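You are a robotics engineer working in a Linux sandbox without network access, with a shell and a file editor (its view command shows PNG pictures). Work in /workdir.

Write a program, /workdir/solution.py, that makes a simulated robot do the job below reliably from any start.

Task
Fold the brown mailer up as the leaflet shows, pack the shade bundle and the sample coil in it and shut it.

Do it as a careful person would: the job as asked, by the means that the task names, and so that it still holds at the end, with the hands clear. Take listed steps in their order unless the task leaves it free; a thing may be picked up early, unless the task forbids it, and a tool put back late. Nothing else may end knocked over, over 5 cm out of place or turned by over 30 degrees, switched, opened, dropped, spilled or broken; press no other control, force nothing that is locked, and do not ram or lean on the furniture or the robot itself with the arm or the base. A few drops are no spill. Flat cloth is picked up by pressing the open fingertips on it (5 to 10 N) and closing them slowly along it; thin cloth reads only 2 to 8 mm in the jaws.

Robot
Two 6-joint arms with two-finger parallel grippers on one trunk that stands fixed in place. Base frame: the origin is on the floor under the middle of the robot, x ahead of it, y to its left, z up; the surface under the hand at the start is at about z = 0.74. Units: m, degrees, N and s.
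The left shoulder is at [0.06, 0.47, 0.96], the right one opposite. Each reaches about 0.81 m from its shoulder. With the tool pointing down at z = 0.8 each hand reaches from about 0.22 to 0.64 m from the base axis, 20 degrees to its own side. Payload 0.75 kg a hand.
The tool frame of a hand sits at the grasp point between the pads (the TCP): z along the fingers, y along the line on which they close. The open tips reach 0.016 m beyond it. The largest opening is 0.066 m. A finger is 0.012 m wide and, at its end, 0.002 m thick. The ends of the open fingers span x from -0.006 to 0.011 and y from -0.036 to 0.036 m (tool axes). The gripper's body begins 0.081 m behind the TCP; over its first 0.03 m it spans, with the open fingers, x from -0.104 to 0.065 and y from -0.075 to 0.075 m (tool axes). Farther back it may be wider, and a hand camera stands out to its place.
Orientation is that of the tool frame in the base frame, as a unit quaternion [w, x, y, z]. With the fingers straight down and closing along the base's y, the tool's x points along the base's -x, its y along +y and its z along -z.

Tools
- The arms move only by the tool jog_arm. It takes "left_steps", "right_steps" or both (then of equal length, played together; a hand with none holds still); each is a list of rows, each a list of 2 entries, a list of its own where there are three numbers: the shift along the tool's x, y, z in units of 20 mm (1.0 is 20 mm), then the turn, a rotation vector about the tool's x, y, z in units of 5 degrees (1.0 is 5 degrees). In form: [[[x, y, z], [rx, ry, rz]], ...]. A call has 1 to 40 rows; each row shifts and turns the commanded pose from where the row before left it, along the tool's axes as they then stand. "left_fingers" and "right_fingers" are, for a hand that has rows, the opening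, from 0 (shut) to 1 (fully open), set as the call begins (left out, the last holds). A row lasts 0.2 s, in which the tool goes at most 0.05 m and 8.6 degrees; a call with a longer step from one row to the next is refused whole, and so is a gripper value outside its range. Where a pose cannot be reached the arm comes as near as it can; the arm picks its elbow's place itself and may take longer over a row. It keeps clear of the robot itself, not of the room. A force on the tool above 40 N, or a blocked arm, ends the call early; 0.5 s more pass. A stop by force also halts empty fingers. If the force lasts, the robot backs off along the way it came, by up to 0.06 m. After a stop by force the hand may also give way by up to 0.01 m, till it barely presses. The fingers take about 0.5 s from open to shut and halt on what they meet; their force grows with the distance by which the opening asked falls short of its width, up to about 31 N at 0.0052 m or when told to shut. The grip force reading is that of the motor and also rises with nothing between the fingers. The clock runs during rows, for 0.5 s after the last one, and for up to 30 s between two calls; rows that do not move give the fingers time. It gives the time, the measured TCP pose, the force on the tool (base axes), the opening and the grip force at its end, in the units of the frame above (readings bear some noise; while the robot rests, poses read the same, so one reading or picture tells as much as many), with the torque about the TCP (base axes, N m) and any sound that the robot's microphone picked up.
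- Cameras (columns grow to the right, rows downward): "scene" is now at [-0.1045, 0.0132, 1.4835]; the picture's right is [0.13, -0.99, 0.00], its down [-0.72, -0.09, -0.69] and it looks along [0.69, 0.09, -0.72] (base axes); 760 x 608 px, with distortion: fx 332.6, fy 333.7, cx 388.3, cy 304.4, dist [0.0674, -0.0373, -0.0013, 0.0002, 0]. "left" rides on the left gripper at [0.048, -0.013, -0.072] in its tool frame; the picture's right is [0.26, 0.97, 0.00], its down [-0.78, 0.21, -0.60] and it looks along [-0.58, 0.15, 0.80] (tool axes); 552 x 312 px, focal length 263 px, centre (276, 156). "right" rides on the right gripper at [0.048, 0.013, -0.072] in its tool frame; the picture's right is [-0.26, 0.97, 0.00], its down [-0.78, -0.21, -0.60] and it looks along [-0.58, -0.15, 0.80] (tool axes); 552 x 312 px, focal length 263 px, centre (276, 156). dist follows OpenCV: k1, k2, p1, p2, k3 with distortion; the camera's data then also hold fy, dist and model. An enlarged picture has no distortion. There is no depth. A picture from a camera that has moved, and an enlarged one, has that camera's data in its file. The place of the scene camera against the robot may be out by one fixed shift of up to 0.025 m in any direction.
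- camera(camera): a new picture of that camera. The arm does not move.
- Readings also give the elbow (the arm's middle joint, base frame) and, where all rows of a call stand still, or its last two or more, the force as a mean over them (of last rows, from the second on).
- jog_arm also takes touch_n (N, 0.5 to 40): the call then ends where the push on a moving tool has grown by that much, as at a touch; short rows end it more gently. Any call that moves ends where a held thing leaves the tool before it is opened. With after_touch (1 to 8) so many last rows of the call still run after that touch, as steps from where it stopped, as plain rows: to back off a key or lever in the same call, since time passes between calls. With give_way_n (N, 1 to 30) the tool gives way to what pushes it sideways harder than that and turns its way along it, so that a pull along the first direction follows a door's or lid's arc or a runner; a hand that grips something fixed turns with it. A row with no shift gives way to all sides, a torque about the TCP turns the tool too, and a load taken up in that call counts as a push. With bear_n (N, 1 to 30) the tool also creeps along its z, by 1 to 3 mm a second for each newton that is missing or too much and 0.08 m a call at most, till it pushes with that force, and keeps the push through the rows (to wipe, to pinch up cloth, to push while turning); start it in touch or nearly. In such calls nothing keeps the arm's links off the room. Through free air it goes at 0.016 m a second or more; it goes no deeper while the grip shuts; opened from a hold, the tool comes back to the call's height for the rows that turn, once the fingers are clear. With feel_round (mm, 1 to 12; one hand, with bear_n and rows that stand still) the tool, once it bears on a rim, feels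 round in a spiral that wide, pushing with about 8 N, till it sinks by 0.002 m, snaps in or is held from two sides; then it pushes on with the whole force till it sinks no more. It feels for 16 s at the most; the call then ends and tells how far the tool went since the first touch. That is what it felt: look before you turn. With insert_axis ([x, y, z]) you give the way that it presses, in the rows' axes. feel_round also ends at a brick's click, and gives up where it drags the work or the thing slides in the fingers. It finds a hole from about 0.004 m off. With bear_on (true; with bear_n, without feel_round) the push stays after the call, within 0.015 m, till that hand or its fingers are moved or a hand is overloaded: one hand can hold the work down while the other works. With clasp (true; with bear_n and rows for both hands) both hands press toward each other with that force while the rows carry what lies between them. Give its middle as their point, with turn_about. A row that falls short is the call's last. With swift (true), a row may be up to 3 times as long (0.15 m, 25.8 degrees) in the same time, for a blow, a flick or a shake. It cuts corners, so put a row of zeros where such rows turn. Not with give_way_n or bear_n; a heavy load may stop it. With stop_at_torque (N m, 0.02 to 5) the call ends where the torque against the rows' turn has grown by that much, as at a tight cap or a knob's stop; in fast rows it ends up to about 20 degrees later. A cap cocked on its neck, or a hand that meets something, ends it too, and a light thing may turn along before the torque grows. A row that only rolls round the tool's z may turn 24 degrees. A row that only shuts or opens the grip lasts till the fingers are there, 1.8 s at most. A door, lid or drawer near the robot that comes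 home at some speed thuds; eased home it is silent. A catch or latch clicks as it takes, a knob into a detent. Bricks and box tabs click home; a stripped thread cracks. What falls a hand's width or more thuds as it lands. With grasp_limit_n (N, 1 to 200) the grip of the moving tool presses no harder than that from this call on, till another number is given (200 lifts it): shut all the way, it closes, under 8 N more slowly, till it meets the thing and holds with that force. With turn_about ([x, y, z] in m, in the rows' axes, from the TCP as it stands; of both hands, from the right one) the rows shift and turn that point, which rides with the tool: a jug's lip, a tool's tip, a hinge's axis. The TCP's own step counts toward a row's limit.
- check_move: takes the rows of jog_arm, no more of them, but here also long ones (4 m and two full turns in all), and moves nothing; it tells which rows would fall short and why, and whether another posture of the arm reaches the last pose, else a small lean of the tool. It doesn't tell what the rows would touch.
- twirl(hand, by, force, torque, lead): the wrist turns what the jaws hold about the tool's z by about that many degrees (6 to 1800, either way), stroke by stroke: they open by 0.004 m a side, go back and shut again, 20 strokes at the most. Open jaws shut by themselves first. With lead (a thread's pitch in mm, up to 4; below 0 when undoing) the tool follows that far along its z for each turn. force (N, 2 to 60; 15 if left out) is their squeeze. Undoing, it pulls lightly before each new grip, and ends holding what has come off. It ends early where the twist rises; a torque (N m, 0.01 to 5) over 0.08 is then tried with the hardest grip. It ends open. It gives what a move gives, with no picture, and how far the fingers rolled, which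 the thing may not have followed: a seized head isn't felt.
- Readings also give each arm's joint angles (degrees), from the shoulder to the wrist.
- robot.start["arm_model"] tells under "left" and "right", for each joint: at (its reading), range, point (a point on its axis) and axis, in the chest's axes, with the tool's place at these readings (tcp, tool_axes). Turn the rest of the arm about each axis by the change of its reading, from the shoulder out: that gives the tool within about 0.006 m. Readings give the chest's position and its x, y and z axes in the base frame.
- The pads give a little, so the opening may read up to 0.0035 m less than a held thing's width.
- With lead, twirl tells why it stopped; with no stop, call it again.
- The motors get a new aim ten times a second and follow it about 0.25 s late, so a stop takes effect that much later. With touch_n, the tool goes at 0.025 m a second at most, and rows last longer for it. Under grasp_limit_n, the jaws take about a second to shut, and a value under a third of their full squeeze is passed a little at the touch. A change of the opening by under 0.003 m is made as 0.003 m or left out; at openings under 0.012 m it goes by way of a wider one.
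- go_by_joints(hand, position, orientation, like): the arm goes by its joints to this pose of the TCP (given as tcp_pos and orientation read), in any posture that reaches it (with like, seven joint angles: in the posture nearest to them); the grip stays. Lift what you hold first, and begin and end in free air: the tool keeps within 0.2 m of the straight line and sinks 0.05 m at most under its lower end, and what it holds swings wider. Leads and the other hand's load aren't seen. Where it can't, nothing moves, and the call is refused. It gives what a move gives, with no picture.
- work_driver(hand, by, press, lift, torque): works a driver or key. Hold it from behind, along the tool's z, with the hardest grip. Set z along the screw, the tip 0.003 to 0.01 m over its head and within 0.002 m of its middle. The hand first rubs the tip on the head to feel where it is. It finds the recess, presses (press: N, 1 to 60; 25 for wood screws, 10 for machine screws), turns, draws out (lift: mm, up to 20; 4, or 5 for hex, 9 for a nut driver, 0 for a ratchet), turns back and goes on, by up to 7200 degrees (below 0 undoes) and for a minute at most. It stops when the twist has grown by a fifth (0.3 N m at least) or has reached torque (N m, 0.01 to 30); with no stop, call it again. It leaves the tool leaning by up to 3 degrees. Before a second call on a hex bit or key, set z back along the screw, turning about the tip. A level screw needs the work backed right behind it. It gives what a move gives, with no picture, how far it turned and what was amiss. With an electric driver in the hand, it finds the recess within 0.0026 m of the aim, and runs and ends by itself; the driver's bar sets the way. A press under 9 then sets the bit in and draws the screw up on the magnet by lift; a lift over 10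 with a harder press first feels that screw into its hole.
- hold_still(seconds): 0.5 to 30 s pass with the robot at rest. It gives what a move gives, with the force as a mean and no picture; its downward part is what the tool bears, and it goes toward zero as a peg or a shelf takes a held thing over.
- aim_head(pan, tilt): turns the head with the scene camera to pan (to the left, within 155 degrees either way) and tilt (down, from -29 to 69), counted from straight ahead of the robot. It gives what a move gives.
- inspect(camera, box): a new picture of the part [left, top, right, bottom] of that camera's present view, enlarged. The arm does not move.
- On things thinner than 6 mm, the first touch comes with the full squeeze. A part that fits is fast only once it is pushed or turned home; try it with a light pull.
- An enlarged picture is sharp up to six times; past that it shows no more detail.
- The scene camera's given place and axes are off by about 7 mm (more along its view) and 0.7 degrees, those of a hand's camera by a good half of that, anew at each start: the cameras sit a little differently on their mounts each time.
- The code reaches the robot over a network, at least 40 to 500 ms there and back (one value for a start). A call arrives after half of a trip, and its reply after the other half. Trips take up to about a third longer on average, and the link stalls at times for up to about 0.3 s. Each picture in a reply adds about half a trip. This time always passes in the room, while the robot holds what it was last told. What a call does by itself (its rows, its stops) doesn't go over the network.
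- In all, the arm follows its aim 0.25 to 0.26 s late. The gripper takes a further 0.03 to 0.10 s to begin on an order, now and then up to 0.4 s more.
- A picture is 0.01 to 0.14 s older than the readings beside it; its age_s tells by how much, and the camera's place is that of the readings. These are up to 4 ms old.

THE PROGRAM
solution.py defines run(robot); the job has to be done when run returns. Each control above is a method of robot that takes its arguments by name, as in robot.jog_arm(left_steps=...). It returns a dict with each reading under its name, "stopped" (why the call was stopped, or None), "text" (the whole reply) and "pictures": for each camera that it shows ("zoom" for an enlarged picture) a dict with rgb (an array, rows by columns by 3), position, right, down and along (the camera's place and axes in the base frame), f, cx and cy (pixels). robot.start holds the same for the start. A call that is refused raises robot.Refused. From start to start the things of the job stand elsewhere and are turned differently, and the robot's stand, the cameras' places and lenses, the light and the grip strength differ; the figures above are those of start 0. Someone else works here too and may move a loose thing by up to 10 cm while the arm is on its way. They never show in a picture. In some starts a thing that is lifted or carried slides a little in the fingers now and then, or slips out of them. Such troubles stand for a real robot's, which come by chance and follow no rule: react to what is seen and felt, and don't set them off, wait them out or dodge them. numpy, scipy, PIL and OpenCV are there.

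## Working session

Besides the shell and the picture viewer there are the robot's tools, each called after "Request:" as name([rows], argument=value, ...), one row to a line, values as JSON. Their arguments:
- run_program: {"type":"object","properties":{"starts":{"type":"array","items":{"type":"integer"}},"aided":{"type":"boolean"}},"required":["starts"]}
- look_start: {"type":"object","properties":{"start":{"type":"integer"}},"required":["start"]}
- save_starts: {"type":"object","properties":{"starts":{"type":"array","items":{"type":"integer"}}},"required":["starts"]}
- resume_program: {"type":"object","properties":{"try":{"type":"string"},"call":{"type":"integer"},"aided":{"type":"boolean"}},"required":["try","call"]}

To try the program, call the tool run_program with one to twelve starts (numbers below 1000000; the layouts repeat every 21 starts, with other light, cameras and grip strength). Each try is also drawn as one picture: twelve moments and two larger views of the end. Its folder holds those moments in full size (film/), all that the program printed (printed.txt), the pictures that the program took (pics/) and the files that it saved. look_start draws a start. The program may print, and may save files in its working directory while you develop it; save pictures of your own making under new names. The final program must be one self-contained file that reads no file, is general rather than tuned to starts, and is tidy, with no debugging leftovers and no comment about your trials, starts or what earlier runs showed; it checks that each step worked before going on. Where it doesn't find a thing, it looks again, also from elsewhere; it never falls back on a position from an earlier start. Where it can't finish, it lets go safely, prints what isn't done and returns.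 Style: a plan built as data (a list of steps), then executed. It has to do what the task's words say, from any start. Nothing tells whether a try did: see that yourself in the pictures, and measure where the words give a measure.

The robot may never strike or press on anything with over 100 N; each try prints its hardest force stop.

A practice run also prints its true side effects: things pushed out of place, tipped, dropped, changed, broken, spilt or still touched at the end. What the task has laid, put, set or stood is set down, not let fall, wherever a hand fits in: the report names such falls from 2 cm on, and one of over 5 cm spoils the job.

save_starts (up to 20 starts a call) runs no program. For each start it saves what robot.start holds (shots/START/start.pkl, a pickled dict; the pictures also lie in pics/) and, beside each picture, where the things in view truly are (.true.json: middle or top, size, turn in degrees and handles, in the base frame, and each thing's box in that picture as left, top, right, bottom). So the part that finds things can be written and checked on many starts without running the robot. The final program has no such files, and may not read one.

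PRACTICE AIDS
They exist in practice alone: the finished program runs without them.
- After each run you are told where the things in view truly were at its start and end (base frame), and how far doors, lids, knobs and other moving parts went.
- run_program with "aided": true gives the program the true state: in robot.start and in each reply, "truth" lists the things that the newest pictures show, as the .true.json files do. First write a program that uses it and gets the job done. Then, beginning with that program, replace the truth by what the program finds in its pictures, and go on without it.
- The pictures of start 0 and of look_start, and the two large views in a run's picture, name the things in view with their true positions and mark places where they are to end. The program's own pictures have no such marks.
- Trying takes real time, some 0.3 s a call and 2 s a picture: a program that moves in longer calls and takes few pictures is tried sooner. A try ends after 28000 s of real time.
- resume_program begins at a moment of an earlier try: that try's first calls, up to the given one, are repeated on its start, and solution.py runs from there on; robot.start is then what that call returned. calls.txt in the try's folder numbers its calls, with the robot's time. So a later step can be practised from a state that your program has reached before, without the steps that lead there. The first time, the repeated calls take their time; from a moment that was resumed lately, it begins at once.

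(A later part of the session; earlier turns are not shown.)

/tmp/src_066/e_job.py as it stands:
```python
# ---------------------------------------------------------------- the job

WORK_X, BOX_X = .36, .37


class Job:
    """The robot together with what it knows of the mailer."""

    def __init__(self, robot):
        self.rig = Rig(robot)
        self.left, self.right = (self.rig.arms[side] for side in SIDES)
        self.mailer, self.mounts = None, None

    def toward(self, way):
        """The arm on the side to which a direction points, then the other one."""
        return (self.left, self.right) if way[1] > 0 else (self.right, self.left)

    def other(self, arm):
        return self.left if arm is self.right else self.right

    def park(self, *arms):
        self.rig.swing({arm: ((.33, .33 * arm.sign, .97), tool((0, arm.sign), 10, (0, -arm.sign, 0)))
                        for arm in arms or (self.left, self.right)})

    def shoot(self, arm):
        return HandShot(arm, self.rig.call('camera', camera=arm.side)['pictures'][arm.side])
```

```bash
cd /workdir; cat src/e_job.py src/g_plan.py
```

```text
# ---------------------------------------------------------------- the job

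WORK_X, FACING = .36, Mailer(.365, 0, -90)
SURE = .5


class Job:
    """The robot together with what it knows of the mailer and the goods."""

    def __init__(self, robot):
        self.rig = Rig(robot)
        self.left, self.right = (self.rig.arms[side] for side in SIDES)
        self.mailer = self.seen = self.holder = None
        self.scene, self.scene_error, self.mounts = None, np.zeros(6), None
        self.done, self.packed = set(), set()

    def toward(self, way):
        """The arm on the side to which a direction points, then the other one."""
        return (self.left, self.right) if way[1] > 0 else (self.right, self.left)

    def other(self, arm):
        return self.left if arm is self.right else self.right

    def expect(self, angles):
        self.mailer = self.mailer.changed(angles)

    def park(self, *arms, aside=.33):
        poses = {arm: ((.33, aside * arm.sign, .97), tool((0, arm.sign), 10, (0, -arm.sign, 0)))
                 for arm in arms or (self.left, self.right) if arm is not self.holder}
        for arm in poses:
            arm.point = TIP
        poses = {arm: pose for arm, pose in poses.items() if np.linalg.norm(arm.aim[0] - pose[0]) > .01}
        if poses:
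            self.rig.swing(poses)

    def shoot(self, arm):
        return HandShot(arm, self.rig.call('camera', camera=arm.side)['pictures'][arm.side])

    def hand_picture(self, arm):
        return Picture(self.shoot(arm).camera(*self.mounts[arm.side]))

    def zoom(self, middle, width):
        """An enlarged scene picture of a region that is width metres wide around a point."""
        size = np.array(self.scene['rgb'].shape[1::-1])
        half = np.minimum(self.scene['f'] * width / 2 / np.linalg.norm(middle - self.scene['position']) * np.array([1, .8]), size / 2)
        centre = np.clip(project(adjusted(self.scene, self.scene_error), np.array(middle)), half, size - half)
        reply = self.rig.call('inspect', camera='scene', box=[int(k) for k in (*(centre - half), *(centre + half))])
        return View(adjusted(reply['pictures']['zoom'], self.scene_error))

    def look(self):
        """Measures the mailer's place and angles, and notes which goods lie in it."""
        aim = self.mailer
        for width in (.58, .85, .58):
            view = self.zoom(aim.at(0, 40, 30), width)
            found, met = refine(search(self.mailer, self.seen, view), view)
            if met > SURE and np.linalg.norm(found.at(0, 40) - aim.at(0, 40)) < .06:
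                self.mailer = self.seen = found
                sightings = {name: locate(view, name, TABLE + good.floor) for name, good in GOODS.items()}
                self.packed = {name for name, seen in sightings.items() if seen and (np.abs(found.local(seen.spot)) < 60).all()}
                return
            aim = found if met > SURE else aim
            self.park(aside=.48)
        raise Trouble('the mailer is not recognised')

    def find(self, name):
        """Seeks a good with the head's camera and the hands' cameras, from two stances of the arms."""
        for aside in (.48, .2):
            self.park(aside=aside)
            for take in (partial(self.zoom, (.42, 0, TABLE), 1.25), *(partial(self.hand_picture, arm) for arm in (self.left, self.right))):
                seen = locate(take(), name)
                if seen:
                    return seen
        raise Trouble(f'the {name} is nowhere to be seen')


# ---------------------------------------------------------------- the plan

Step = namedtuple('Step', 'stage goal act details done tries', defaults=(4,))


def make_plan(job):
    """The steps in the leaflet's order. A step names its goal, the act that achieves it, and how that is checked."""
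    left, right = job.left, job.right

    def past(panel, angle):
        return lambda: job.mailer[panel] > angle

    def noted(fact):
        return lambda: fact in job.done

    def packed(name):
        return lambda: name in job.packed

    def lies_crosswise():
        return job.mailer['front'] > 30 or lies_at(job.mailer, crosswise(job.mailer), .012, 6)

    def faces_robot():
        return job.holder or lies_at(job.mailer, FACING, .04, 12)

    def back_upright():
        return job.mailer['back'] > (82 if 'nudged' in job.done else 87.5) or job.mailer['right outer'] > 80

    def rolled(arm):
        return lambda: (job.done & {f'rolled {arm.side}', f'locked {arm.side}'} and job.mailer[f'{arm.side} outer'] > 80
                        and job.mailer[f'{arm.side} top'] + job.mailer[f'{arm.side} inner'] > 168)

    plan = [Step('survey', 'find the blank', find_blank, (), lambda: job.mailer),
            Step('survey', 'calibrate the arms', calibrate, (), lambda: job.mounts)]
    plan += [Step('walls', f'move the {name} out of the way', make_room, (name,), noted(f'room for {name}'), 6) for name in GOODS]
    plan += [Step('walls', 'lay the blank crosswise', slide_blank, (), lies_crosswise, 10),
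             Step('walls', 'fold up the front wall', raise_front, (), past('front', 55)),
             Step('walls', 'lift the back wall', lift_back, (), past('back', 30)),
             Step('walls', 'fold up the back wall', raise_back, (), past('back', 78)),
             Step('sides', 'turn the mailer to face the robot', face_robot, (), faces_robot)]
    plan += [Step('sides', f'fold in the {arm.side} {wall} ear', fold_ear, (arm, wall), past(f'{arm.side} {wall} ear', 60))
             for arm in (left, right) for wall in ('front', 'back')]
    plan += [Step('sides', 'set the back wall upright', right_back, (), back_upright, 8)]
    for arm in (right, left):
        plan += [Step('sides', f'roll the {arm.side} side wall over', roll_side, (arm,), rolled(arm), 6),
                 Step('sides', f'lock the {arm.side} side wall', seat_side, (arm,), noted(f'locked {arm.side}'))]
    plan += [Step('goods', 'set the mailer in place for packing', face_robot, (), faces_robot)]
    plan += [Step('goods', f'pack the {name}', pack, (name,), packed(name)) for name in GOODS]
    plan += [Step('flaps', 'set the mailer in place for its flaps', face_robot, (), faces_robot),
             Step('flaps', 'fold the tuck flap', fold_tuck, (right,), past('tuck', 50))]
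    for arm in (right, left):
        plan += [Step('flaps', f'fold the {arm.side} wing', fold_wing, (arm,), past(f'{arm.side} wing', 50)),
                 Step('flaps', f'crease the {arm.side} wing', crease_wing, (arm,), past(f'{arm.side} wing', 87))]
    return plan + [Step('lid', 'shut the lid', shut_lid, (left,), past('lid', 86))]


def attempt(goal, act, *arguments):
    """Carries out an act and tells whether it ran through."""
    try:
        act(*arguments)
    except (Trouble, np.linalg.LinAlgError, ValueError) as trouble:
        print(f'Could not {goal}: {trouble}')
        return False
    return True


def carry_out(job, step):
    """Does a step and looks at the outcome. Tells whether the robot is still able to go on."""
    if attempt(step.goal, step.act, job, *step.details) and attempt('see the outcome', review, job):
        return True
    return any(attempt('get the hands clear', recover, job) for _ in range(3))


def complete(job, steps):
    """Works on the first of the steps that does not hold until all do. Returns the step that it gave up on, if any."""
    tries = Counter()
    while True:
        step = next((step for step in steps if not step.done()), None)
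        if step is None or tries[step.goal] == step.tries or not carry_out(job, step):
            return step
        tries[step.goal] += 1


def run(robot):
    job = Job(robot)
    plan = make_plan(job)
    for _, steps in groupby(plan, lambda step: step.stage):
        failed = complete(job, list(steps))
        if failed:
            attempt('get the hands clear', recover, job)
            print('Not done: ' + '; '.join(step.goal for step in plan[plan.index(failed):]) + '.')
            return
    print('The mailer is folded, packed and shut.')
```

```bash
cd /workdir; cat src/c_model.py src/d_see.py
```

```text
# ---------------------------------------------------------------- the mailer

CARD = .0028
PLACE = ['x', 'y', 'yaw']

# Size, height at which the colour's outline lies, and the floor that a good gets in the mailer: the coil goes on the bundle.
Good = namedtuple('Good', 'width length level floor')
GOODS = {'bundle': Good(.041, .11, .017, CARD), 'coil': Good(.054, .054, .01, CARD + .017)}


def mirrored(half):
    return half + [(-x, y) for x, y in half[::-1]]


def panel_table():
    """Panels of the flat blank in mm: name -> (parent, point on the crease, outward direction, outline)."""
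    ear = [(90, 55), (133.3, 55.2), (137, 58.8), (137, 91.6), (112.5, 106.6), (90, 107.9)]
    wing = [(82.2, 113.6), (88, 114), (97, 116.7), (105.7, 122.3), (115.3, 131.5), (123.4, 141.9), (131.8, 154.6), (131.8, 185.3), (82.2, 202.9)]
    panels = {
        'base': (None, None, None, mirrored([(93.3, -51.5), (93.3, 51.5)])),
        'front': ('base', (0, -51.5), (0, -1), mirrored([(4, -99), (9, -103), (10.5, -109.5), (90, -109.5), (90, -51.5)])),
        'back': ('base', (0, 51.5), (0, 1), mirrored([(90, 51.5), (90, 110.3)])),
        'lid': ('back', (0, 110.3), (0, 1), mirrored([(82.2, 110.3), (82.2, 210)])),
        'tuck': ('lid', (0, 210), (0, 1), mirrored([(77.5, 210), (77.5, 242), (74, 252), (68.6, 257.6), (62.4, 260.5), (56, 261.7)]))}
    for s, side in ((-1, 'left'), (1, 'right')):
        for name, parent, x, outline in (
                ('front ear', 'front', 90, [(x, -y) for x, y in ear]),
                ('back ear', 'back', 90, ear),
                ('wing', 'lid', 82.2, wing),
                ('outer', 'base', 93.3, [(93.3, -52.2), (152.3, -52.2), (152.3, 52.2), (93.3, 52.2)]),
                ('top', side + ' outer', 152.3, [(152.3, -48.5), (159.1, -48.5), (159.1, 48.5), (152.3, 48.5)]),
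                ('inner', side + ' top', 159.1, [(159.1, -48.5), (215.6, -45.7), (215.6, 45.7), (159.1, 48.5)])):
            panels[side + ' ' + name] = (parent, (s * x, 0), (s, 0), [(s * x, y) for x, y in outline])
    return panels


PANELS = panel_table()
FLAPS = [name for name in PANELS if name != 'base']
HINGES = np.array([(*PANELS[name][1], 0) for name in FLAPS]) / 1e3
HINGE_AXES = np.cross([(*PANELS[name][2], 0) for name in FLAPS], UP)


class Mailer:
    """Place (x, y, yaw in degrees) and crease angles of the mailer."""

    def __init__(self, x, y, yaw, angles=()):
        self.state = {'x': x, 'y': y, 'yaw': yaw, **dict.fromkeys(FLAPS, 0.), **dict(angles)}

    def changed(self, changes):
        return Mailer(0, 0, 0, {**self.state, **changes})

    def plus(self, names, steps):
        return self.changed({name: self[name] + step for name, step in zip(names, steps)})

    def __getitem__(self, name):
        return self.state[name]

    @property
    def axes(self):
        return turn(UP * np.radians(self.state['yaw']))

    def at(self, x, y, z=0):
        """Base-frame point for mailer coordinates in mm, z counted from the table."""
        return np.array([self.state['x'], self.state['y'], TABLE]) + self.axes @ np.array([x, y, z]) / 1e3

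    def local(self, point):
        return (point - self.at(0, 0)) @ self.axes * 1e3

    def way(self, x, y, z=0):
        """Base-frame vector for one in the mailer's axes."""
        return self.axes @ np.array([x, y, z], float)

    def frames(self):
        """Rotation and shift that carry each panel's flat coordinates (m, from the card's middle) to the base frame."""
        out = {'base': (self.axes, self.at(0, 0) + UP * CARD / 2)}
        for name, point, fold in zip(FLAPS, HINGES, turn(HINGE_AXES * np.radians([[self[name]] for name in FLAPS]))):
            R, t = out[PANELS[name][0]]
            out[name] = (R @ fold, t + R @ (point - fold @ point))
        return out

    def on(self, panel, x, y, z=0):
        """Base-frame point for flat coordinates in mm that ride with a panel; z counts from its middle, inward."""
        R, t = self.frames()[panel]
        return t + R @ np.array([x, y, z]) / 1e3

    def along(self, panel, x, y, z=0):
        """Base-frame vector for one in a panel's own axes."""
        return self.frames()[panel][0] @ np.array([x, y, z], float)


def lies_at(mailer, goal, metres, degrees):
    return np.linalg.norm(mailer.at(0, 25) - goal.at(0, 25)) < metres and abs(wrap(mailer['yaw'] - goal['yaw'])) < degrees


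class Crease:
    """A crease on the table: a point of it, and the level direction in which its panel lies when flat."""

    def __init__(self, point, out):
        self.point, self.out = point, out

    def turned(self, angle):
        return turn(np.cross(self.out, UP) * np.radians(angle))

    def way(self, angle, along, across):
        """Vector with parts along the panel and across it, inward, when the panel stands at angle."""
        return self.turned(angle) @ (self.out * along + UP * across)

    def at(self, angle, along, across=0):
        return self.point + self.way(angle, along, across) / 1e3

    def angle(self, point):
        return np.degrees(np.arctan2((point - self.point) @ UP, (point - self.point) @ self.out))


# ---------------------------------------------------------------- seeing

AXES = ('right', 'down', 'along')


def project(camera, points):
    d = points - camera['position']
    z = np.maximum(d @ camera['along'], .01)
    x, y = d @ camera['right'] / z, d @ camera['down'] / z
    if 'dist' in camera:
        k1, k2, p1, p2, k3 = camera['dist']
        r = np.minimum(x * x + y * y, 2.5)
        s = 1 + r * (k1 + r * (k2 + r * k3))
        x, y = x * s + 2 * p1 * x * y + p2 * (r + 2 * x * x), y * s + p1 * (r + 2 * y * y) + 2 * p2 * x * y
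    return np.stack([camera['cx'] + camera['f'] * x, camera['cy'] + camera.get('fy', camera['f']) * y], -1)


def moved(camera, position, R):
    """The camera at another place, turned by R."""
    return {**camera, 'position': position, **{k: R @ camera[k] for k in AXES}}


def adjusted(camera, change):
    return moved(camera, camera['position'] + change[:3], turn(change[3:]))


def sample(image, uv):
    uv = uv.astype(np.float32)
    return cv2.remap(image, uv[..., 0], uv[..., 1], cv2.INTER_LINEAR)


def find_edges(inside, clear, points, normals, reach):
    """Strength and place of the steepest fall of the image inside along each normal, within reach pixels."""
    k = np.arange(-reach - 3, reach + 4)
    uv = points[:, None] + normals[:, None] * k[None, :, None]
    v, ok = sample(inside, uv), sample(clear, uv) > .99
    fall = (v[:, :-6] + v[:, 1:-5] + v[:, 2:-4] - v[:, 4:-2] - v[:, 5:-1] - v[:, 6:]) / 3 * (ok[:, :-6] & ok[:, 6:])
    rows, best = np.arange(len(points)), np.argmax(fall * (1 - .4 * np.abs(k[3:-3]) / reach), 1)
    middle = np.clip(best, 1, 2 * reach - 1)
    a, b, c = (fall[rows, middle + j] for j in (-1, 0, 1))
    offset = middle - reach + np.clip((c - a) / (2 * (2 * b - a - c) + 1e-6), -1, 1)
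    return fall[rows, best], points + normals * offset[:, None]


def exposed(camera):
    """A camera's picture, smoothed and scaled so that its well lit parts are near 1."""
    rgb = cv2.GaussianBlur(camera['rgb'].astype(np.float32), (0, 0), .8) + 3
    return rgb / np.percentile(rgb.max(2), 75)


def table_colour(rgb):
    """The colour of the least brown among the lit pixels, which is the grey table's if enough of it shows."""
    lit = rgb[rgb.max(2) > .7]
    return np.median(lit[np.argsort(lit[:, 0] / lit[:, 2])[:len(lit) // 5]], 0)


class Picture:
    """A picture with its camera, how brown it is (lit card 1, grey 0), and where neither robot nor goods hide the card."""

    def __init__(self, camera, grey=None):
        rgb = exposed(camera)
        grey = table_colour(rgb) if grey is None else grey
        self.camera, self.light = camera, rgb.max(2)
        self.red, self.green, self.blue = np.moveaxis(rgb / grey * grey.mean(), 2, 0)
        self.card = (self.red > 1.38 * self.blue) & (self.red > 1.1 * self.green)
        brown = self.red - self.blue
        self.brown = brown / np.float32(np.percentile(brown[self.card], 80) if self.card.any() else 1)
        dark = (self.light < .58) & (self.red < 1.42 * self.blue) | (self.light < .2)
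        dark = cv2.morphologyEx(dark.astype(np.uint8), cv2.MORPH_OPEN, np.ones((7, 7)))
        self.clear = 1 - cv2.dilate(dark | (self.brown < -.25), np.ones((5, 5))).astype(np.float32)


class View(Picture):
    """A scene picture, with a small copy for comparing the mailer's shape with it. The robot's stand hides its lower part."""

    def __init__(self, camera):
        super().__init__(camera)
        stand = project(camera, np.array([(.175, 1, .84), (.175, -1, .84), (0, -1, .84), (0, 1, .84)]))
        cv2.fillPoly(self.clear, [stand.astype(np.int32)], 0)
        self.small = {**camera, **{k: camera[k] / 3 for k in ('f', 'cx', 'cy')}, 'rgb': camera['rgb'][::3, ::3]}
        self.target = cv2.dilate(self.card * (1 + np.minimum(self.brown, 1)), np.ones((3, 3)))[::3, ::3].copy()
        self.weight = self.clear[::3, ::3].copy()

    def misfit(self, mailer):
        """Area in small pixels in which the picture differs from what the mailer would look like."""
        return float(np.vdot(np.minimum((paint(mailer, self.small) - self.target) ** 2, 1), self.weight))


def rim_points(spacing):
    """For each panel its corners, points along its rim, and steps of 1 mm outward from those."""
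    rims = {}
    for name, (_, _, _, outline) in PANELS.items():
        corners = np.array(outline, float)
        sign = np.sign(np.sum(corners[:, 0] * np.roll(corners[:, 1], -1) - corners[:, 1] * np.roll(corners[:, 0], -1)))
        points, outward = [], []
        for a, b in zip(corners, np.roll(corners, -1, 0)):
            n = int(round(np.linalg.norm(b - a) / spacing))
            points += [a + (b - a) * (k + .5) / n for k in range(n)]
            outward += [sign * unit([b[1] - a[1], a[0] - b[0]])] * n
        rims[name] = [np.pad(np.array(v), ((0, 0), (0, 1))) / 1e3 for v in (corners, points, outward)]
    return rims


RIMS = rim_points(5)
OWNERS = np.concatenate([[k + 1] * len(rim[1]) for k, rim in enumerate(RIMS.values())])


def rims(mailer, eye):
    """All rim points, and points 1 mm outside those, on the faces that look toward eye."""
    points, beyond = [], []
    for (corners, own, outward), (R, t) in zip(RIMS.values(), mailer.frames().values()):
        t = t + R[:, 2] * CARD / 2 * np.sign((eye - t - R @ corners[0]) @ R[:, 2])
        points.append(own @ R.T + t)
        beyond.append((own + outward) @ R.T + t)
    return np.vstack(points), np.vstack(beyond)


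def paint(mailer, camera, numbered=False):
    """The panels drawn from far to near, each with its number, or with a shade between 1 and 2 for its slope."""
    image, frames = np.zeros(camera['rgb'].shape[:2], np.float32), list(mailer.frames().values())
    corners = [rim[0] @ R.T + t for rim, (R, t) in zip(RIMS.values(), frames)]
    for k in np.argsort([-(c.max(0) + c.min(0)) @ camera['along'] for c in corners]):
        normal = frames[k][0][:, 2] * np.sign((camera['position'] - corners[k][0]) @ frames[k][0][:, 2])
        outline = np.clip(project(camera, corners[k] + normal * CARD / 2), -3e3, 3e3)
        value = k + 1. if numbered else np.interp(normal[2], (-.4, .55), (1.38, 2))
        cv2.fillPoly(image, [np.round(outline * 8).astype(np.int32)], value, shift=3)
    return image


class Edges:
    """The edges of a picture that lie within reach pixels of where rims of the mailer should show."""

    def __init__(self, mailer, picture, camera, reach):
        points, beyond = rims(mailer, camera['position'])
        uv = project(camera, points)
        normals = project(camera, beyond) - uv
        normals /= np.linalg.norm(normals, axis=1)[:, None] + 1e-9
        probes = np.round(uv[:, None] + normals[:, None] * np.array([[-2.5], [2.5]]))
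        inner, outer = sample(paint(mailer, camera), probes).T
        shown = (sample(paint(mailer, camera, True), probes)[:, 0] == OWNERS) & ((points - camera['position']) @ camera['along'] > .03)
        strength, found = find_edges(picture.brown, picture.clear, uv, normals * np.sign(inner - outer + 1e-6)[:, None], reach)
        self.good = shown & (np.abs(inner - outer) > .2) & (strength > .12)
        self.outline = shown & (np.minimum(inner, outer) == 0) & (inner != outer) & (sample(picture.clear, probes).min(1) > 0)
        self.found, self.normals = found[self.good], normals[self.good]

    def misses(self, points, camera):
        """Pixels by which the rim points miss their edges."""
        return ((project(camera, points[self.good]) - self.found) * self.normals).sum(1)


def align(state, pictures, spread, reaches, prior):
    """Fits the mailer's rims to the pictures' edges. state(x) gives the mailer and the pictures' cameras for
    unknowns x, which lie within about spread of zero. Returns x and the share of the outline that is met."""
    def misses(z):
        mailer, cameras = state(z * spread)
        points = rims(mailer, cameras[0]['position'])[0]
        return np.concatenate([own.misses(points, camera) for own, camera in zip(edges, cameras)])
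    z, unknowns = np.zeros(len(spread)), np.eye(len(spread))
    for reach in reaches:
        mailer, cameras = state(z * spread)
        edges, hold = [Edges(mailer, picture, camera, reach) for picture, camera in zip(pictures, cameras)], max(prior * reach, 3) ** 2
        r = misses(z)
        J = np.column_stack([(misses(z + step) - r) / 1e-3 for step in unknowns * 1e-3])
        for _ in range(6):
            weighted = J.T / (1 + (4 * r / reach) ** 2)
            step = -np.linalg.solve(weighted @ J + hold * unknowns, weighted @ r + hold * z)
            z, r = z + step, r + J @ step
    mailer, cameras = state(z * spread)
    edges = [Edges(mailer, picture, camera, 6) for picture, camera in zip(pictures, cameras)]
    met = np.abs(misses(z))[np.concatenate([own.outline[own.good] for own in edges])] < 2.5
    return z * spread, met.sum() / (sum(own.outline.sum() for own in edges) + 10)


def finger_rim():
    """Points on the outline of the open fingertips in tool axes, steps along it, and its sense."""
    a, b, k = np.array([8.2, 33.2, 16.6]), np.array([-1.9, 33, 16.4]), np.linspace(.15, .85, 6)[:, None]
    ways = np.array([[-.19, -.47, 1], b - a, [-.36, .1, -1]])
    points = np.vstack([a - (1 - k) * 12 * ways[0], a + k * ways[1], b + k * 12 * ways[2]]) / 1e3
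    steps = np.repeat([unit(w) / 1e3 for w in ways], 6, 0)
    return np.vstack([points * [1, -1, 1], points]), np.vstack([steps * [1, -1, 1], steps]), np.repeat([1, -1], 18)[:, None]


def finger_shift(shot):
    """By how much the open fingertips seem shifted in a hand camera's picture, in tool axes."""
    points, steps, sense = finger_rim()
    dark, shift = np.clip((.75 - exposed(shot.taken).max(2)) / .4, 0, 1), np.zeros(3)

    def seen(change):
        return project(shot.taken, (points + change) @ shot.reading[1].T + shot.reading[0])
    for reach in (30, 20, 12, 8, 5, 3, 3):
        normals = (seen(shift + steps) - seen(shift))[:, ::-1] * [1, -1] * sense
        normals /= np.linalg.norm(normals, axis=1)[:, None]
        strength, found = find_edges(dark, np.ones_like(dark), seen(shift), normals, reach)
        shift = least_squares(lambda s: np.r_[((seen(s) - found) * normals).sum(1)[strength > .3], s / .01],
                              shift, loss='cauchy', f_scale=reach / 3, x_scale=.001).x
    return shift


class HandShot:
    """A hand camera's picture with the arm's readings at that time."""

    def __init__(self, arm, taken):
        self.arm, self.taken, self.reading, self.q = arm, taken, arm.reading, arm.q

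    def camera(self, bias, shift, tilt):
        """The camera's true place, given the joints' offsets and the shift and tilt of its mount."""
        (p0, R0), (p, R) = self.reading, self.arm.corrected(self.reading, self.q, bias)
        change = R @ turn(tilt) @ R0.T
        return moved(self.taken, p + R @ TIP + change @ (self.taken['position'] - p0 - R0 @ (TIP + shift)), change)


def fit_hands(shots, blank):
    """Finds the flat blank's place and each arm's joint offsets and camera mount from the hands' pictures of it."""
    shift, grey = {}, {}
    for side in SIDES:
        own = [s for s in shots if s.arm.side == side]
        shift[side] = np.median([finger_shift(s) for s in own], 0)
        grey[side] = min((table_colour(exposed(s.taken)) for s in own), key=lambda colour: colour[0] / colour[2])

    def mounts(x):
        return {side: (own[:6], shift[side], own[6:]) for side, own in zip(SIDES, x[3:].reshape(2, 9))}

    def state(x):
        return blank.plus(PLACE, x), [s.camera(*mounts(x)[s.arm.side]) for s in shots]
    spread = np.r_[.02, .02, 3, np.tile(np.radians([1, 1, 1.5, 2, 2, 3.5, .4, .4, .4]), 2)]
    x, met = align(state, [Picture(s.taken, grey[s.arm.side]) for s in shots], spread, (60, 60, 45, 30, 20, 12, 8, 5, 4), 1)
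    return blank.plus(PLACE, x), mounts(x), met


def fit_scene_camera(blank, view):
    """Finds by how much the scene camera is shifted and turned from its picture of the blank, whose place is known."""
    spread = np.r_[[.02] * 3, np.radians([.8] * 3)]
    return align(lambda x: (blank, [adjusted(view.camera, x)]), [view], spread, (60, 60, 45, 30, 20, 12, 8, 5, 4, 3), .3)


NUDGES = np.array([(.002, 0, 0, 0, 0), (0, .002, 0, 0, 0), (0, 0, 1, 0, 0), (0, 0, 0, 0, 1.5), (0, 0, 0, 2, -3)])
SIDE_WALLS = [(0, 0, 0), (15, 0, 0), (30, 5, 5), (20, 20, 20), (25, 45, 5), (50, 10, 0), (50, 30, 5), (50, 52, 0), (50, 50, 30),
              (35, 30, 45), (51, 43, 66), (65, 20, 30), (70, 45, 45), (70, 55, 85), (88, 50, 50), (88, 55, 95), (90, 79, 101), (90, 88, 91)]


def alternatives(mailer):
    """The mailer with one flap, or one chain of flaps, at other angles."""
    changes = [{'back': back, 'lid': lid} for back in range(0, 91, 10) for lid in (-40, -30, -20, -10, 0) if back + 2 * lid >= 0]
    if mailer['back'] > 70:
        changes += [{'lid': lid, 'tuck': tuck} for lid in range(-40, 91, 13) for tuck in (0, 60, 90)]
    loose = {'front': (0, 100), 'back': (0, 100), 'lid': (-60, 90), 'tuck': (-20, 110)}
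    for side in SIDES:
        changes += [dict(zip((side + ' outer', side + ' top', side + ' inner'), angles)) for angles in SIDE_WALLS]
        loose[side + ' wing'] = (-30, 110)
        if mailer[side + ' outer'] < 30:
            loose.update({f'{side} {wall} ear': (-50, 100) for wall in ('front', 'back') if mailer[wall] > 50})
    changes += [{name: angle} for name, (low, high) in loose.items() for angle in range(low, high + 1, 10)]
    return [mailer.changed(change) for change in changes]


def settle(mailer, cost, nudges=NUDGES):
    """Changes the mailer's place, back wall and lid in ever smaller steps while that lowers the cost."""
    lowest = cost(mailer)
    for size in (8, 4, 2, 1):
        for _ in range(8):
            trials = [mailer.plus(PLACE + ['back', 'lid'], step * size) for step in np.r_[nudges, -nudges]]
            costs = [cost(trial) for trial in trials]
            if min(costs) >= lowest:
                break
            mailer, lowest = trials[np.argmin(costs)], min(costs)
    return mailer


def anywhere(mailer, cost):
    """The best place for the mailer within a hand's breadth or two, at any turn."""
    shifts = [(x, y) for x in np.arange(-.12, .13, .04) for y in np.arange(-.16, .17, .04)]
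    places = [min((mailer.plus(PLACE, (*shift, yaw)) for shift in shifts), key=cost) for yaw in range(0, 360, 20)]
    return min((settle(place, cost, NUDGES[:3]) for place in sorted(places, key=cost)[:5]), key=cost)


def improve(mailer, cost):
    """Takes the best change of place or of angles, again and again."""
    for _ in range(10):
        best = min([settle(mailer, cost)] + alternatives(mailer), key=cost)
        if best is mailer:
            break
        mailer = best
    return mailer


def search(expected, before, view):
    """The state that explains the view best. It is sought far and wide unless the expected one does."""
    def cost(m):
        return view.misfit(m) + sum(min(abs(m[name] - expected[name]) * 5, 60) for name in FLAPS)
    found = improve(expected, cost)
    if lies_at(found, expected, .02, 8) and all(abs(found[name] - expected[name]) < 15 for name in FLAPS):
        return found
    starts = [before, anywhere(before, cost), anywhere(expected, cost)]
    return min([found] + [improve(start, cost) for start in starts], key=cost)


def refine(mailer, view):
    """The state fitted to the view's edges, and the share of them that it meets."""
    spread = np.r_[.005, .005, 2, [np.clip(abs(mailer[name]) / 6, 1.5, 6) for name in FLAPS]]
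    x, met = align(lambda x: (mailer.plus(PLACE + FLAPS, x), [view.camera]), [view], spread, (10, 7, 5, 3), 0)
    return mailer.plus(PLACE + FLAPS, x), met


def on_level(camera, pixels, height):
    """Where the rays through pixels of an undistorted picture meet a level plane."""
    rays = np.c_[(pixels - [camera['cx'], camera['cy']]) / camera['f'], np.ones(len(pixels))] @ [camera[k] for k in AXES]
    return camera['position'][:2] + rays[:, :2] * ((height - camera['position'][2]) / np.minimum(rays[:, 2], -.05))[:, None]


Sighting = namedtuple('Sighting', 'spot yaw whole')


def locate(picture, name, floor=TABLE):
    """Where the purple bundle or the teal coil lies on a floor, and whether all of it shows; None if it is not seen."""
    red, green, blue = picture.red + .03, picture.green + .03, picture.blue + .03
    mask = (blue > 1.35 * green) & (red > 1.13 * green) if name == 'bundle' else (green > 1.5 * red) & (green > .86 * blue)
    mask = cv2.morphologyEx(mask.astype(np.uint8), cv2.MORPH_OPEN, np.ones((3, 3)))
    good = GOODS[name]
    points = on_level(picture.camera, np.argwhere(mask)[:, ::-1], floor + good.level)
    points = points[(np.abs(points - [.45, 0]) < [.32, .65]).all(1)]
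    if len(points) < 120:
        return None
    middle = points[np.argmin(np.linalg.norm(points - np.median(points, 0), axis=1))]
    points = points[np.linalg.norm(points - middle, axis=1) < 1.15 * good.length]
    (x, y), sides, angle = cv2.minAreaRect((points * 1e3).astype(np.float32))
    whole = (np.sort(sides) / 1e3 > np.multiply(.88, (good.width, good.length))).all()
    return Sighting(np.array([x / 1e3, y / 1e3, floor]), angle + 90 * (sides[1] > sides[0]), whole)
```

```bash
cd /workdir; cat src/a_base.py src/b_arm.py; cat dev/dbg2.py dev/mk.py; ls runs/099_start102 runs/099_start102/pics
```

```text
"""Folds the brown mailer as its leaflet shows, packs the shade bundle and the sample coil, and shuts it."""
import re
from collections import Counter, namedtuple
from functools import partial
from itertools import groupby

import cv2
import numpy as np
from scipy.optimize import least_squares
from scipy.spatial.transform import Rotation

TABLE = .74
UP = np.array([0, 0, 1.])
SIDES = ('left', 'right')


class Trouble(Exception):
    """A step did not go as planned."""


def unit(v):
    return np.asarray(v, float) / np.linalg.norm(v)


def turn(v):
    return Rotation.from_rotvec(v).as_matrix()


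def rotvec(R):
    return Rotation.from_matrix(R).as_rotvec()


def sin(degrees):
    return np.sin(np.radians(degrees))


def cos(degrees):
    return np.cos(np.radians(degrees))


def wrap(degrees, period=360):
    return (degrees + period / 2) % period - period / 2


def tool(lean, tilt, face):
    """Tool axes for a hand that leans by tilt degrees toward the level direction lean, its camera side toward face."""
    return pointing(-UP * cos(tilt) - unit([*lean[:2], 0]) * sin(tilt), face)


def pointing(way, face):
    """Tool axes for fingers that point along way, the hand's camera side toward face."""
    z = unit(way)
    y = unit(np.cross(z, face))
    return np.column_stack([np.cross(y, z), y, z])


# ---------------------------------------------------------------- arms

TIP = np.array([.003, 0, .0165])
JOINTS = [0, 1, 3, 4, 5, 6]
SAG = np.radians([0, 1.138, 1.081, 4.2, 2.7, 0])
FRICTION = np.radians([.247, .673, .40, .14, .1, .32])
STIFFNESS = np.array([80, 350, 270, 80, 80, 14.])


class Chain:
    """Kinematics of one arm, from the robot's arm model."""

    def __init__(self, start, side):
        model = start['arm_model'][side]
        chest, origin = np.array(start['chest axes']).T, np.array(start['chest position'])
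        self.zero, self.limits = np.radians(model['at'])[JOINTS], np.radians(model['range'])[JOINTS]
        self.points = np.array(model['point'])[JOINTS] @ chest.T + origin
        self.axes = np.array([unit(chest @ model['axis'][j]) for j in JOINTS])
        self.tcp = chest @ model['tcp'] + origin
        self.tool = turn(rotvec(chest @ np.array(model['tool_axes']).T))

    def forward(self, q):
        """TCP, tool axes, and the joints' points and axes."""
        R, t, points, axes = np.eye(3), np.zeros(3), [], []
        for point, axis, step in zip(self.points, self.axes, turn(self.axes * (q - self.zero)[:, None])):
            points.append(R @ point + t)
            axes.append(R @ axis)
            R, t = R @ step, t + R @ (point - step @ point)
        return R @ self.tcp + t, R @ self.tool, np.array(points), np.array(axes)

    def inverse(self, p, R, q):
        """Joint angles near q for a TCP pose, or None."""
        for _ in range(60):
            p1, R1, points, axes = self.forward(q)
            error = np.r_[p - p1, .2 * rotvec(R @ R1.T)]
            if np.linalg.norm(error) < 1e-4:
                return q
            J = np.r_[np.cross(axes, p1 - points).T, .2 * axes.T]
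            step = np.linalg.solve(J.T @ J + 2e-5 * np.eye(6), J.T @ error)
            q = np.clip(q + step * min(1, .4 / np.abs(step).max()), *self.limits.T)
        return None

    def posture(self, p, R):
        """Joint angles for a TCP pose with the elbow up and the wrist bent down, or None."""
        for forearm, roll in ((0, 0), (0, 130), (0, -130), (100, 0), (100, -130), (-100, 130), (-100, 0)):
            q = self.inverse(p, R, np.radians([40, 25, 80, forearm, 60, roll]))
            if q is not None and q[4] > 0:
                return q
        return None

    def weight(self, q):
        p, R, points, axes = self.forward(q)
        torque = np.zeros(6)
        for centre, mass, n in ((points[2], .8, 2), (points[4], .6, 3), (p - R[:, 2] * .1, 1.2, 6)):
            torque[:n] -= mass * np.cross(axes[:n], centre - points[:n])[:, 2]
        return torque


class Arm:
    """Turns wanted fingertip poses and forces into rows, allowing for joint offsets, sag, friction and give."""

    def __init__(self, start, side):
        self.side, self.chain = side, Chain(start, side)
        self.sign = 1 if side == 'left' else -1
        self.bias, self.point, self.opening = np.zeros(6), TIP, 1.
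        self.read(start)
        self.rest(self.chain.forward(self.q - SAG * self.chain.weight(self.q))[:2])

    def read(self, reply):
        w, x, y, z = reply[self.side + '_orientation']
        self.reading = np.array(reply[self.side + '_tcp_pos']), Rotation.from_quat([x, y, z, w]).as_matrix()
        self.q = np.radians(reply[self.side + '_joint angles'])[JOINTS]
        self.force, self.gap = np.array(reply[self.side + '_ft_force']), reply[self.side + '_finger_gap']

    def rest(self, command):
        """Takes up planning from where the arm is, with the given pose as its standing command."""
        self.command, self.planned = command, self.q + self.bias
        self.push, self.give, self.drift = np.zeros(3), np.zeros(6), np.zeros(6)

    def corrected(self, reading, q, bias):
        """True TCP pose for a read one, given the joints' offsets."""
        p0, R0 = self.chain.forward(q)[:2]
        p1, R1 = self.chain.forward(q + bias)[:2]
        return reading[0] + p1 - p0, R1 @ R0.T @ reading[1]

    @property
    def tip(self):
        p, R = self.corrected(self.reading, self.q, self.bias)
        return p + R @ self.point

    @property
    def aim(self):
        p, R = self.chain.forward(self.planned)[:2]
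        return p + R @ self.point, R

    def finger(self, R, toward, gap):
        """Makes the fingertip that lies toward a direction the working point."""
        self.point = TIP + [0, np.sign(R[:, 1] @ toward) * gap / 2, 0]

    def row(self, q, push):
        """The pose to command for the arm to stand at q and exert push."""
        p, R, points, axes = self.chain.forward(q)
        give = np.cross(axes, p + R @ self.point - points) @ push / STIFFNESS
        self.drift = np.clip(self.drift + (q + give - self.planned - self.give) / np.radians(.1), -1, 1)
        self.planned, self.push, self.give = q, push, give
        weight = self.chain.weight(q)
        friction = FRICTION * [1, max(.4, abs(weight[1] - give[1] * STIFFNESS[1] / 12)), 1, 1, 1, 1]
        return self.chain.forward(q - self.bias - SAG * weight + friction * self.drift + give)[:2]

    def steps(self, poses):
        """Rows of jog_arm that lead the command through poses."""
        rows = []
        for p, R in poses:
            (p0, R0), self.command = self.command, (p, R)
            rows.append([(R0.T @ (p - p0) / .02).tolist(), (np.degrees(rotvec(R0.T @ R)) / 5).tolist()])
        return rows

    def length(self, p, R, push, step):
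        """Rows that a straight move takes."""
        p0, R0 = self.aim
        return max(np.linalg.norm(p - p0) / step, np.linalg.norm(rotvec(R0.T @ R)) / np.radians(5),
                   np.linalg.norm(push - self.push) / 4)

    def line(self, p, R, push, count):
        (p0, R0), push0, rows = self.aim, self.push, []
        for k in np.arange(1, count + 1) / count:
            Rk = R0 @ turn(rotvec(R0.T @ R) * k)
            q = self.chain.inverse(p0 + (p - p0) * k - Rk @ self.point, Rk, self.planned)
            if q is None or np.abs(q - self.planned).max() > .4:
                raise Trouble(f'the {self.side} arm cannot follow its path')
            rows.append(self.row(q, push0 + (push - push0) * k))
        return rows

    def swing(self, p, R):
        """Rows that bring the hand to a pose by its joints, never lower than the ends of the move."""
        goal, start = self.chain.posture(p - R @ self.point, R), self.planned
        if goal is None:
            raise Trouble(f'the {self.side} arm cannot reach its place')
        floor, poses = min(p[2], self.aim[0][2]), []
        for k in np.linspace(0, 1, 81)[1:]:
            q = start + (goal - start) * k
            pk, Rk = self.chain.forward(q)[:2]
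            lifted = self.chain.inverse(pk + UP * max(0, floor - (pk + Rk @ self.point)[2]), Rk, q)
            poses.append(q if lifted is None else lifted)
        rows = []
        for q, after in zip(poses, poses[1:] + [None]):
            (p0, R0), (p1, R1) = self.chain.forward(self.planned)[:2], self.chain.forward(q if after is None else after)[:2]
            if after is None or np.linalg.norm(p1 - p0) > .03 or np.linalg.norm(rotvec(R0.T @ R1)) > np.radians(7):
                rows.append(self.row(q, np.zeros(3)))
        return rows


class Rig:
    """Both arms. A waypoint is (fingertip place, tool axes) or (fingertip place, tool axes, force to exert)."""

    def __init__(self, robot):
        self.robot, self.heard, self.carrier = robot, '', None
        self.arms = {side: Arm(robot.start, side) for side in SIDES}

    def call(self, name, **arguments):
        try:
            reply = getattr(self.robot, name)(**arguments)
        except self.robot.Refused as refusal:
            raise Trouble(f'{name} was refused: {refusal}')
        if 'left_tcp_pos' in reply:
            for arm in self.arms.values():
                arm.read(reply)
        self.heard += reply['text']
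        return reply

    def play(self, poses, grip, pause=0, **options):
        """Commands the poses row by row. A brushed flap that leaves the fingers ends a call, but not the move."""
        count, done, moving = max(len(own) for own in poses.values()) + pause, 0, list(poses)
        poses = {arm: (poses.get(arm) or [arm.command]) for arm in self.arms.values()}
        while done < count:
            arguments = {}
            for arm in moving:
                arguments[arm.side + '_steps'] = arm.steps((poses[arm] + poses[arm][-1:] * count)[done:min(done + 40, count)])
                if arm in grip:
                    arm.opening = arguments[arm.side + '_fingers'] = float(grip[arm])
            stopped = self.call('jog_arm', **arguments, **options)['stopped']
            if not stopped:
                done += 40
            elif 'left the tool' in stopped and not self.carrier:
                row = re.search(r'row (\d+)', stopped)
                done = min(done + int(row.group(1)), count - 1) if row else count - 1
                for arm, own in poses.items():
                    arm.command = own[min(max(done - 1, 0), len(own) - 1)]
                self.anchor(*poses)
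            else:
                self.halt(f'a move was stopped: {stopped}')

    def plan(self, make, grip, pause=0):
        """Plays the rows that make() gives; if they cannot be made, the arms' plans stay as they were."""
        before = [(arm, dict(vars(arm))) for arm in self.arms.values()]
        try:
            rows = make()
        except Trouble:
            for arm, state in before:
                vars(arm).update(state)
            raise
        self.play(rows, grip or {}, pause)

    def move(self, ways, step=.02, grip=None, pause=0):
        """Leads one arm or both, in time with each other, along straight lines through their waypoints."""
        def make():
            rows = {arm: [] for arm in ways}
            for points in zip(*ways.values()):
                points = [(np.asarray(w[0], float), w[1], np.asarray(w[2] if len(w) > 2 else (0, 0, 0), float)) for w in points]
                count = int(max(arm.length(*w, step) for arm, w in zip(ways, points))) + 1
                for arm, w in zip(ways, points):
                    rows[arm] += arm.line(*w, count)
            return rows
        self.plan(make, grip, pause)

    def swing(self, poses, grip=None):
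        """Takes one hand or both to poses in free air."""
        self.plan(lambda: {arm: arm.swing(np.asarray(p, float), R) for arm, (p, R) in poses.items()}, grip)
        self.anchor(*(arm for arm in poses if np.linalg.norm(arm.tip - arm.aim[0]) > .006))

    def send(self, arm):
        p, R = arm.command
        x, y, z, w = Rotation.from_matrix(R).as_quat().tolist()
        return self.call('go_by_joints', hand=arm.side, position=p.tolist(), orientation=[w, x, y, z],
                         like=np.degrees(np.insert(arm.q, 2, 0)).tolist())

    def anchor(self, *arms):
        """Sends the planned commands as absolute poses, so that later rows start from known ones. A stop undoes both arms'."""
        for _ in range(3):
            if not any(self.send(arm)['stopped'] for arm in arms):
                return
            arms = self.arms.values()
        self.halt('an arm does not get to its place')

    def halt(self, reason):
        for arm in self.arms.values():
            arm.rest(arm.reading)
        raise Trouble(reason)

    def grip(self, openings, limit=200):
        self.play({arm: [] for arm in openings}, openings, 4 if limit == 200 else 8, grasp_limit_n=limit)


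import pickle,base64,traceback,copy
np.set_printoptions(precision=1,suppress=True,linewidth=200)
_LOG=globals().get('LOGFILE') or open('log.txt','w')
def print(*a):
    _LOG.write(' '.join(str(x) for x in a)+'\n'); _LOG.flush()
NAMES={'front':'front wall','back':'back wall','lid':'lid','tuck':'tuck flap'}; SHORT={'front':'F','back':'B','lid':'Lid','tuck':'T'}
for _s in SIDES:
    for _a,_b,_k in(('front ear','front ear','fe'),('back ear','back ear','be'),('outer','outer wall','o'),('top','wall top','t'),('inner','inner wall','i'),('wing','lid wing','w')):
        NAMES[_s+' '+_a]=_s+' '+_b; SHORT[_s+' '+_a]=_s[0].upper()+_k
def true_mailer(r,m):
    T={t['name']:t for t in r.get('truth',[])}; m=m or Mailer(0,0,0); c={}
    for k,n in NAMES.items():
        if 'brown mailer '+n in T: c[k]=T['brown mailer '+n]['now']
    if 'brown mailer' in T:
        b=T['brown mailer']; c.update(x=b['centre'][0],y=b['centre'][1],yaw=b['yaw'],tilt=b['tilt'])
        if 'brown mailer right outer wall' in T and 'brown mailer left outer wall' in T:
            d=np.subtract(T['brown mailer right outer wall']['pivot'],T['brown mailer left outer wall']['pivot']); c['yaw']=np.degrees(np.arctan2(d[1],d[0]))
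    if GAUGE and 'x' in c:
        mine,true=GAUGE; p=mine.at(*true.local(np.array([c['x'],c['y'],TABLE]))); c.update(x=p[0],y=p[1],yaw=c['yaw']+wrap(mine['yaw']-true['yaw']))
    return m.changed(c)
GAUGE=[]
def show(m): return 'M(%.0f,%.0f,%.1f%s) '%(m['x']*1e3,m['y']*1e3,m['yaw'],' t%.0f'%m['tilt'] if m.state.get('tilt') else '')+' '.join('%s=%.0f'%(k,m[n]) for n,k in SHORT.items() if abs(m[n])>.9)
REC=[]
_call=Rig.call
def call(self,name,**k):
    r=_call(self,name,**k); self.n=getattr(self,'n',0)+1; self.last=r
    self.true=true_mailer(r,getattr(self,'true',None)) if 'truth' in r else getattr(self,'true',None)
    for t in r.get('truth',[]):
        if t['name'] in('shade bundle','sample coil'): self.job.__dict__.setdefault('true_things',{})[t['name'].split()[1]]=(*t['centre'][:2],t['yaw'],t['centre'][2],t.get('tilt'))
    if name=='jog_arm':
        for a in self.arms.values():
            rr=k.get(a.side+'_steps')
            if rr: REC.append((self.n,a.side,a.planned-a.bias,a.q,a.drift,a.chain.weight(a.planned),a.push,sum(np.abs(x).max()<1e-6 for x in rr),len(rr),a.force,a.chain.inverse(*a.command,a.q)))
    snd=[l for l in r['text'].split('\n') if l and not l.startswith(('left_','right_','time_s','chest','head pan','taken','left joints','right joints','stops so far')) and 'times; it has' not in l]
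    if snd and name not in('camera','inspect'): print('  [%d]'%self.n,' | '.join(snd)[:200])
    if name=='jog_arm' and self.job.mailer:
        m=self.true or self.job.mailer; o=''
        for a in self.arms.values():
            if a.side+'_steps' in k or np.abs(a.push).max()>1: o+='%s %s e%s F%s '%(a.side[0],((a.tip-m.at(0,0))@m.axes*1e3).round().astype(int),((a.tip-a.aim[0])@m.axes*1e3).round().astype(int),(a.force@m.axes).round().astype(int))
        print(('[%d]' if getattr(self,'verbose',0) else '~[%d]')%self.n,' '.join(o.split()),show(m))
    return r
Rig.call=call
_move=Rig.move
def move(self,ways,step=.02,grip=None,pause=0):
    if getattr(self,'verbose',0)<2: return _move(self,ways,step,grip,pause)
    for i in range(min(len(w) for w in ways.values())): _move(self,{a:[w[i]] for a,w in ways.items()},step,grip if i==0 else None)
Rig.move=move
def snap(job,w=150,at=(0,20,30)):
    c=job.scene; u,v=project(c,job.mailer.at(*at)[None])[0]
    return job.rig.call('inspect',camera='scene',box=[int(u-w/2),int(v-w*.4),int(u+w/2),int(v+w*.4)])
LOOKS=[]
def keep(kind,job,cam,**k):
    LOOKS.append(dict(kind=kind,n=job.rig.n,step=getattr(job,'goal',''),camera={**cam,'rgb':cv2.imencode('.jpg',cam['rgb'],[1,97])[1]},true=job.rig.true and job.rig.true.state,things=dict(getattr(job,'true_things',{})),guess=job.mailer and job.mailer.state,before=job.seen and job.seen.state,**k))
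def differs(m,t):
    d=t.local(m.at(0,0)); return 'e(%.1f %.1f %.1f) '%(d[0],d[1],wrap(m['yaw']-t['yaw']))+' '.join('%s~%.0f'%(k,m[n]) for n,k in SHORT.items() if abs(m[n]-t[n])>(2.5 if n=='back' else 4 if n=='lid' else 22 if 'ear' in n else 8))
_refine=refine
def refine(m,view):
    r=_refine(m,view); JOB.met=r[1]; keep('look',JOB,view.camera,found=r[0].state,met=r[1])
    if r[1]<=SURE: print('   !! poor look %.2f'%r[1],show(r[0]))
    return r
_fit_hands=fit_hands
def fit_hands(shots,blank):
    JOB.shots=shots; r=_fit_hands(shots,blank); t=JOB.rig.true; print('   cal %.2f'%r[2],t and differs(r[0],t),[np.degrees(r[1][s][0]) for s in SIDES])
    if t: GAUGE[:]=r[0],t
    return r
_locate=locate
def locate(picture,name,floor=TABLE):
    r=_locate(picture,name,floor)
    if floor==TABLE:
        keep('find' if isinstance(picture,View) else 'near',JOB,picture.camera,name=name); t=getattr(JOB,'true_things',{}).get(name)
        print('   see',name,r and (r.spot[:2]*1e3,round(r.yaw),bool(r.whole)),t and np.array(t[:3])*[1e3,1e3,1])
    return r
class AidedJob(Job):
    def look(self):
        Job0.look(self); t=self.rig.true
        print('[%d] look %.2f'%(self.rig.n,self.met),*((differs(self.mailer,t),show(t)) if t else (show(self.mailer),)),*sorted(self.packed))
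Job0=Job
def save(job,i):
    shots=job.__dict__.pop('shots',None)
    if shots: pickle.dump([(s.arm.side,s.taken,s.reading,s.q) for s in shots],open('shots.pkl','wb'))
    plain=lambda o,skip:{k:v for k,v in vars(o).items() if k not in skip}
    d=dict(job=plain(job,('rig','left','right','mailer','holder','seen')),gauge=[g.state for g in GAUGE],holder=job.holder and job.holder.side,mailer=job.mailer and job.mailer.state,true=job.rig.true and job.rig.true.state,n=job.rig.n,arms={s:plain(a,('chain',)) for s,a in job.rig.arms.items()},chains={s:vars(a.chain) for s,a in job.rig.arms.items()})
    d['job']={k:({**v,'rgb':None} if k=='scene' and v else v) for k,v in d['job'].items()}
    pickle.dump(d,open('state_%s.pkl'%i,'wb'))
def load(job,d):
    vars(job).update(d['job']); job.mailer=job.seen=Mailer(0,0,0,d['mailer']); GAUGE[:]=[Mailer(0,0,0,g) for g in d.get('gauge',[])]; job.scene['rgb']=np.zeros((608,760,3),np.uint8); job.rig.n=d['n']; job.rig.true=d['true'] and Mailer(0,0,0,d['true']); job.holder=job.rig.arms.get(d.get('holder'))
    for s,a in job.rig.arms.items(): vars(a).update(d['arms'][s]); vars(a.chain).update(d['chains'][s])
_carry=carry_out
class Enough(BaseException): pass
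def carry_out(job,step):
    if any(s.startswith('until:') and s[6:] in step.goal for s in STEPS): raise Enough
    job.goal=step.goal; print('==',job.rig.n,step.goal); job.rig.verbose=max([0]+[s.count('!') for s in STEPS if s.startswith('v:') and s[2:].strip('!') in step.goal])
    r=_carry(job,step); save(job,job.rig.n); return r
_run=run
def run(robot):
    global Job,JOB
    JOB=job=AidedJob(robot); job.rig.job=job; job.rig.n=0; job.rig.true=None; Job=lambda r:job
    if STATE: load(job,pickle.loads(base64.b64decode(STATE)))
    try:
        for s in STEPS:
            if s=='plan': _run(robot)
            elif not s.startswith(('until:','v:')):
                job.rig.verbose=s.count('!'); s=s.strip('!'); print('==',s); eval(s if '(' in s else s+'(job)',{**globals(),'job':job}); save(job,job.rig.n); print('   saved',job.rig.n)
    except Enough: print('enough',job.rig.n)
    except Exception: print(traceback.format_exc()[-500:])
    pickle.dump(LOOKS,open('looks.pkl','wb'))
    if not hasattr(robot,'fake'): robot.aim_head(pan=150,tilt=0); robot.camera(camera='scene')
"""mk.py [RUN:CALL] step step ... -> solution.py (dev build)"""
import sys,glob,base64,os
a=sys.argv[1:]; state=''
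if ':' in a[0] and a[0][0].isdigit():
    r,n=a.pop(0).split(':'); d=glob.glob('/workdir/runs/%03d_*'%int(r.split('_')[0]) if '_' not in r else '/workdir/runs/'+r)[0]; state=base64.b64encode(open('%s/state_%s.pkl'%(d,n),'rb').read()).decode(); print('resume',d[9:],n)
s=''.join(open(f).read() for f in sorted(glob.glob('/workdir/src/[a-g]_*.py')))+open('/workdir/dev/dbg2.py').read()
if os.path.exists('/workdir/dev/x.py'): s+=open('/workdir/dev/x.py').read()
open('/workdir/solution.py','w').write(s+'\nSTEPS=%r\nSTATE=%r\n'%(a,state))
runs/099_start102:
calls.txt
film
film.png
log.txt
looks.pkl
pics
printed.txt
solution.py
state_415.pkl
state_419.pkl
state_422.pkl
state_425.pkl

runs/099_start102/pics:
444_zoom.json
444_zoom.png
448_zoom.json
448_zoom.png
470_zoom.json
470_zoom.png
472_zoom.json
472_zoom.png
476_zoom.json
476_zoom.png
479_zoom.json
479_zoom.png
482_zoom.json
482_zoom.png
485_zoom.json
485_zoom.png
```

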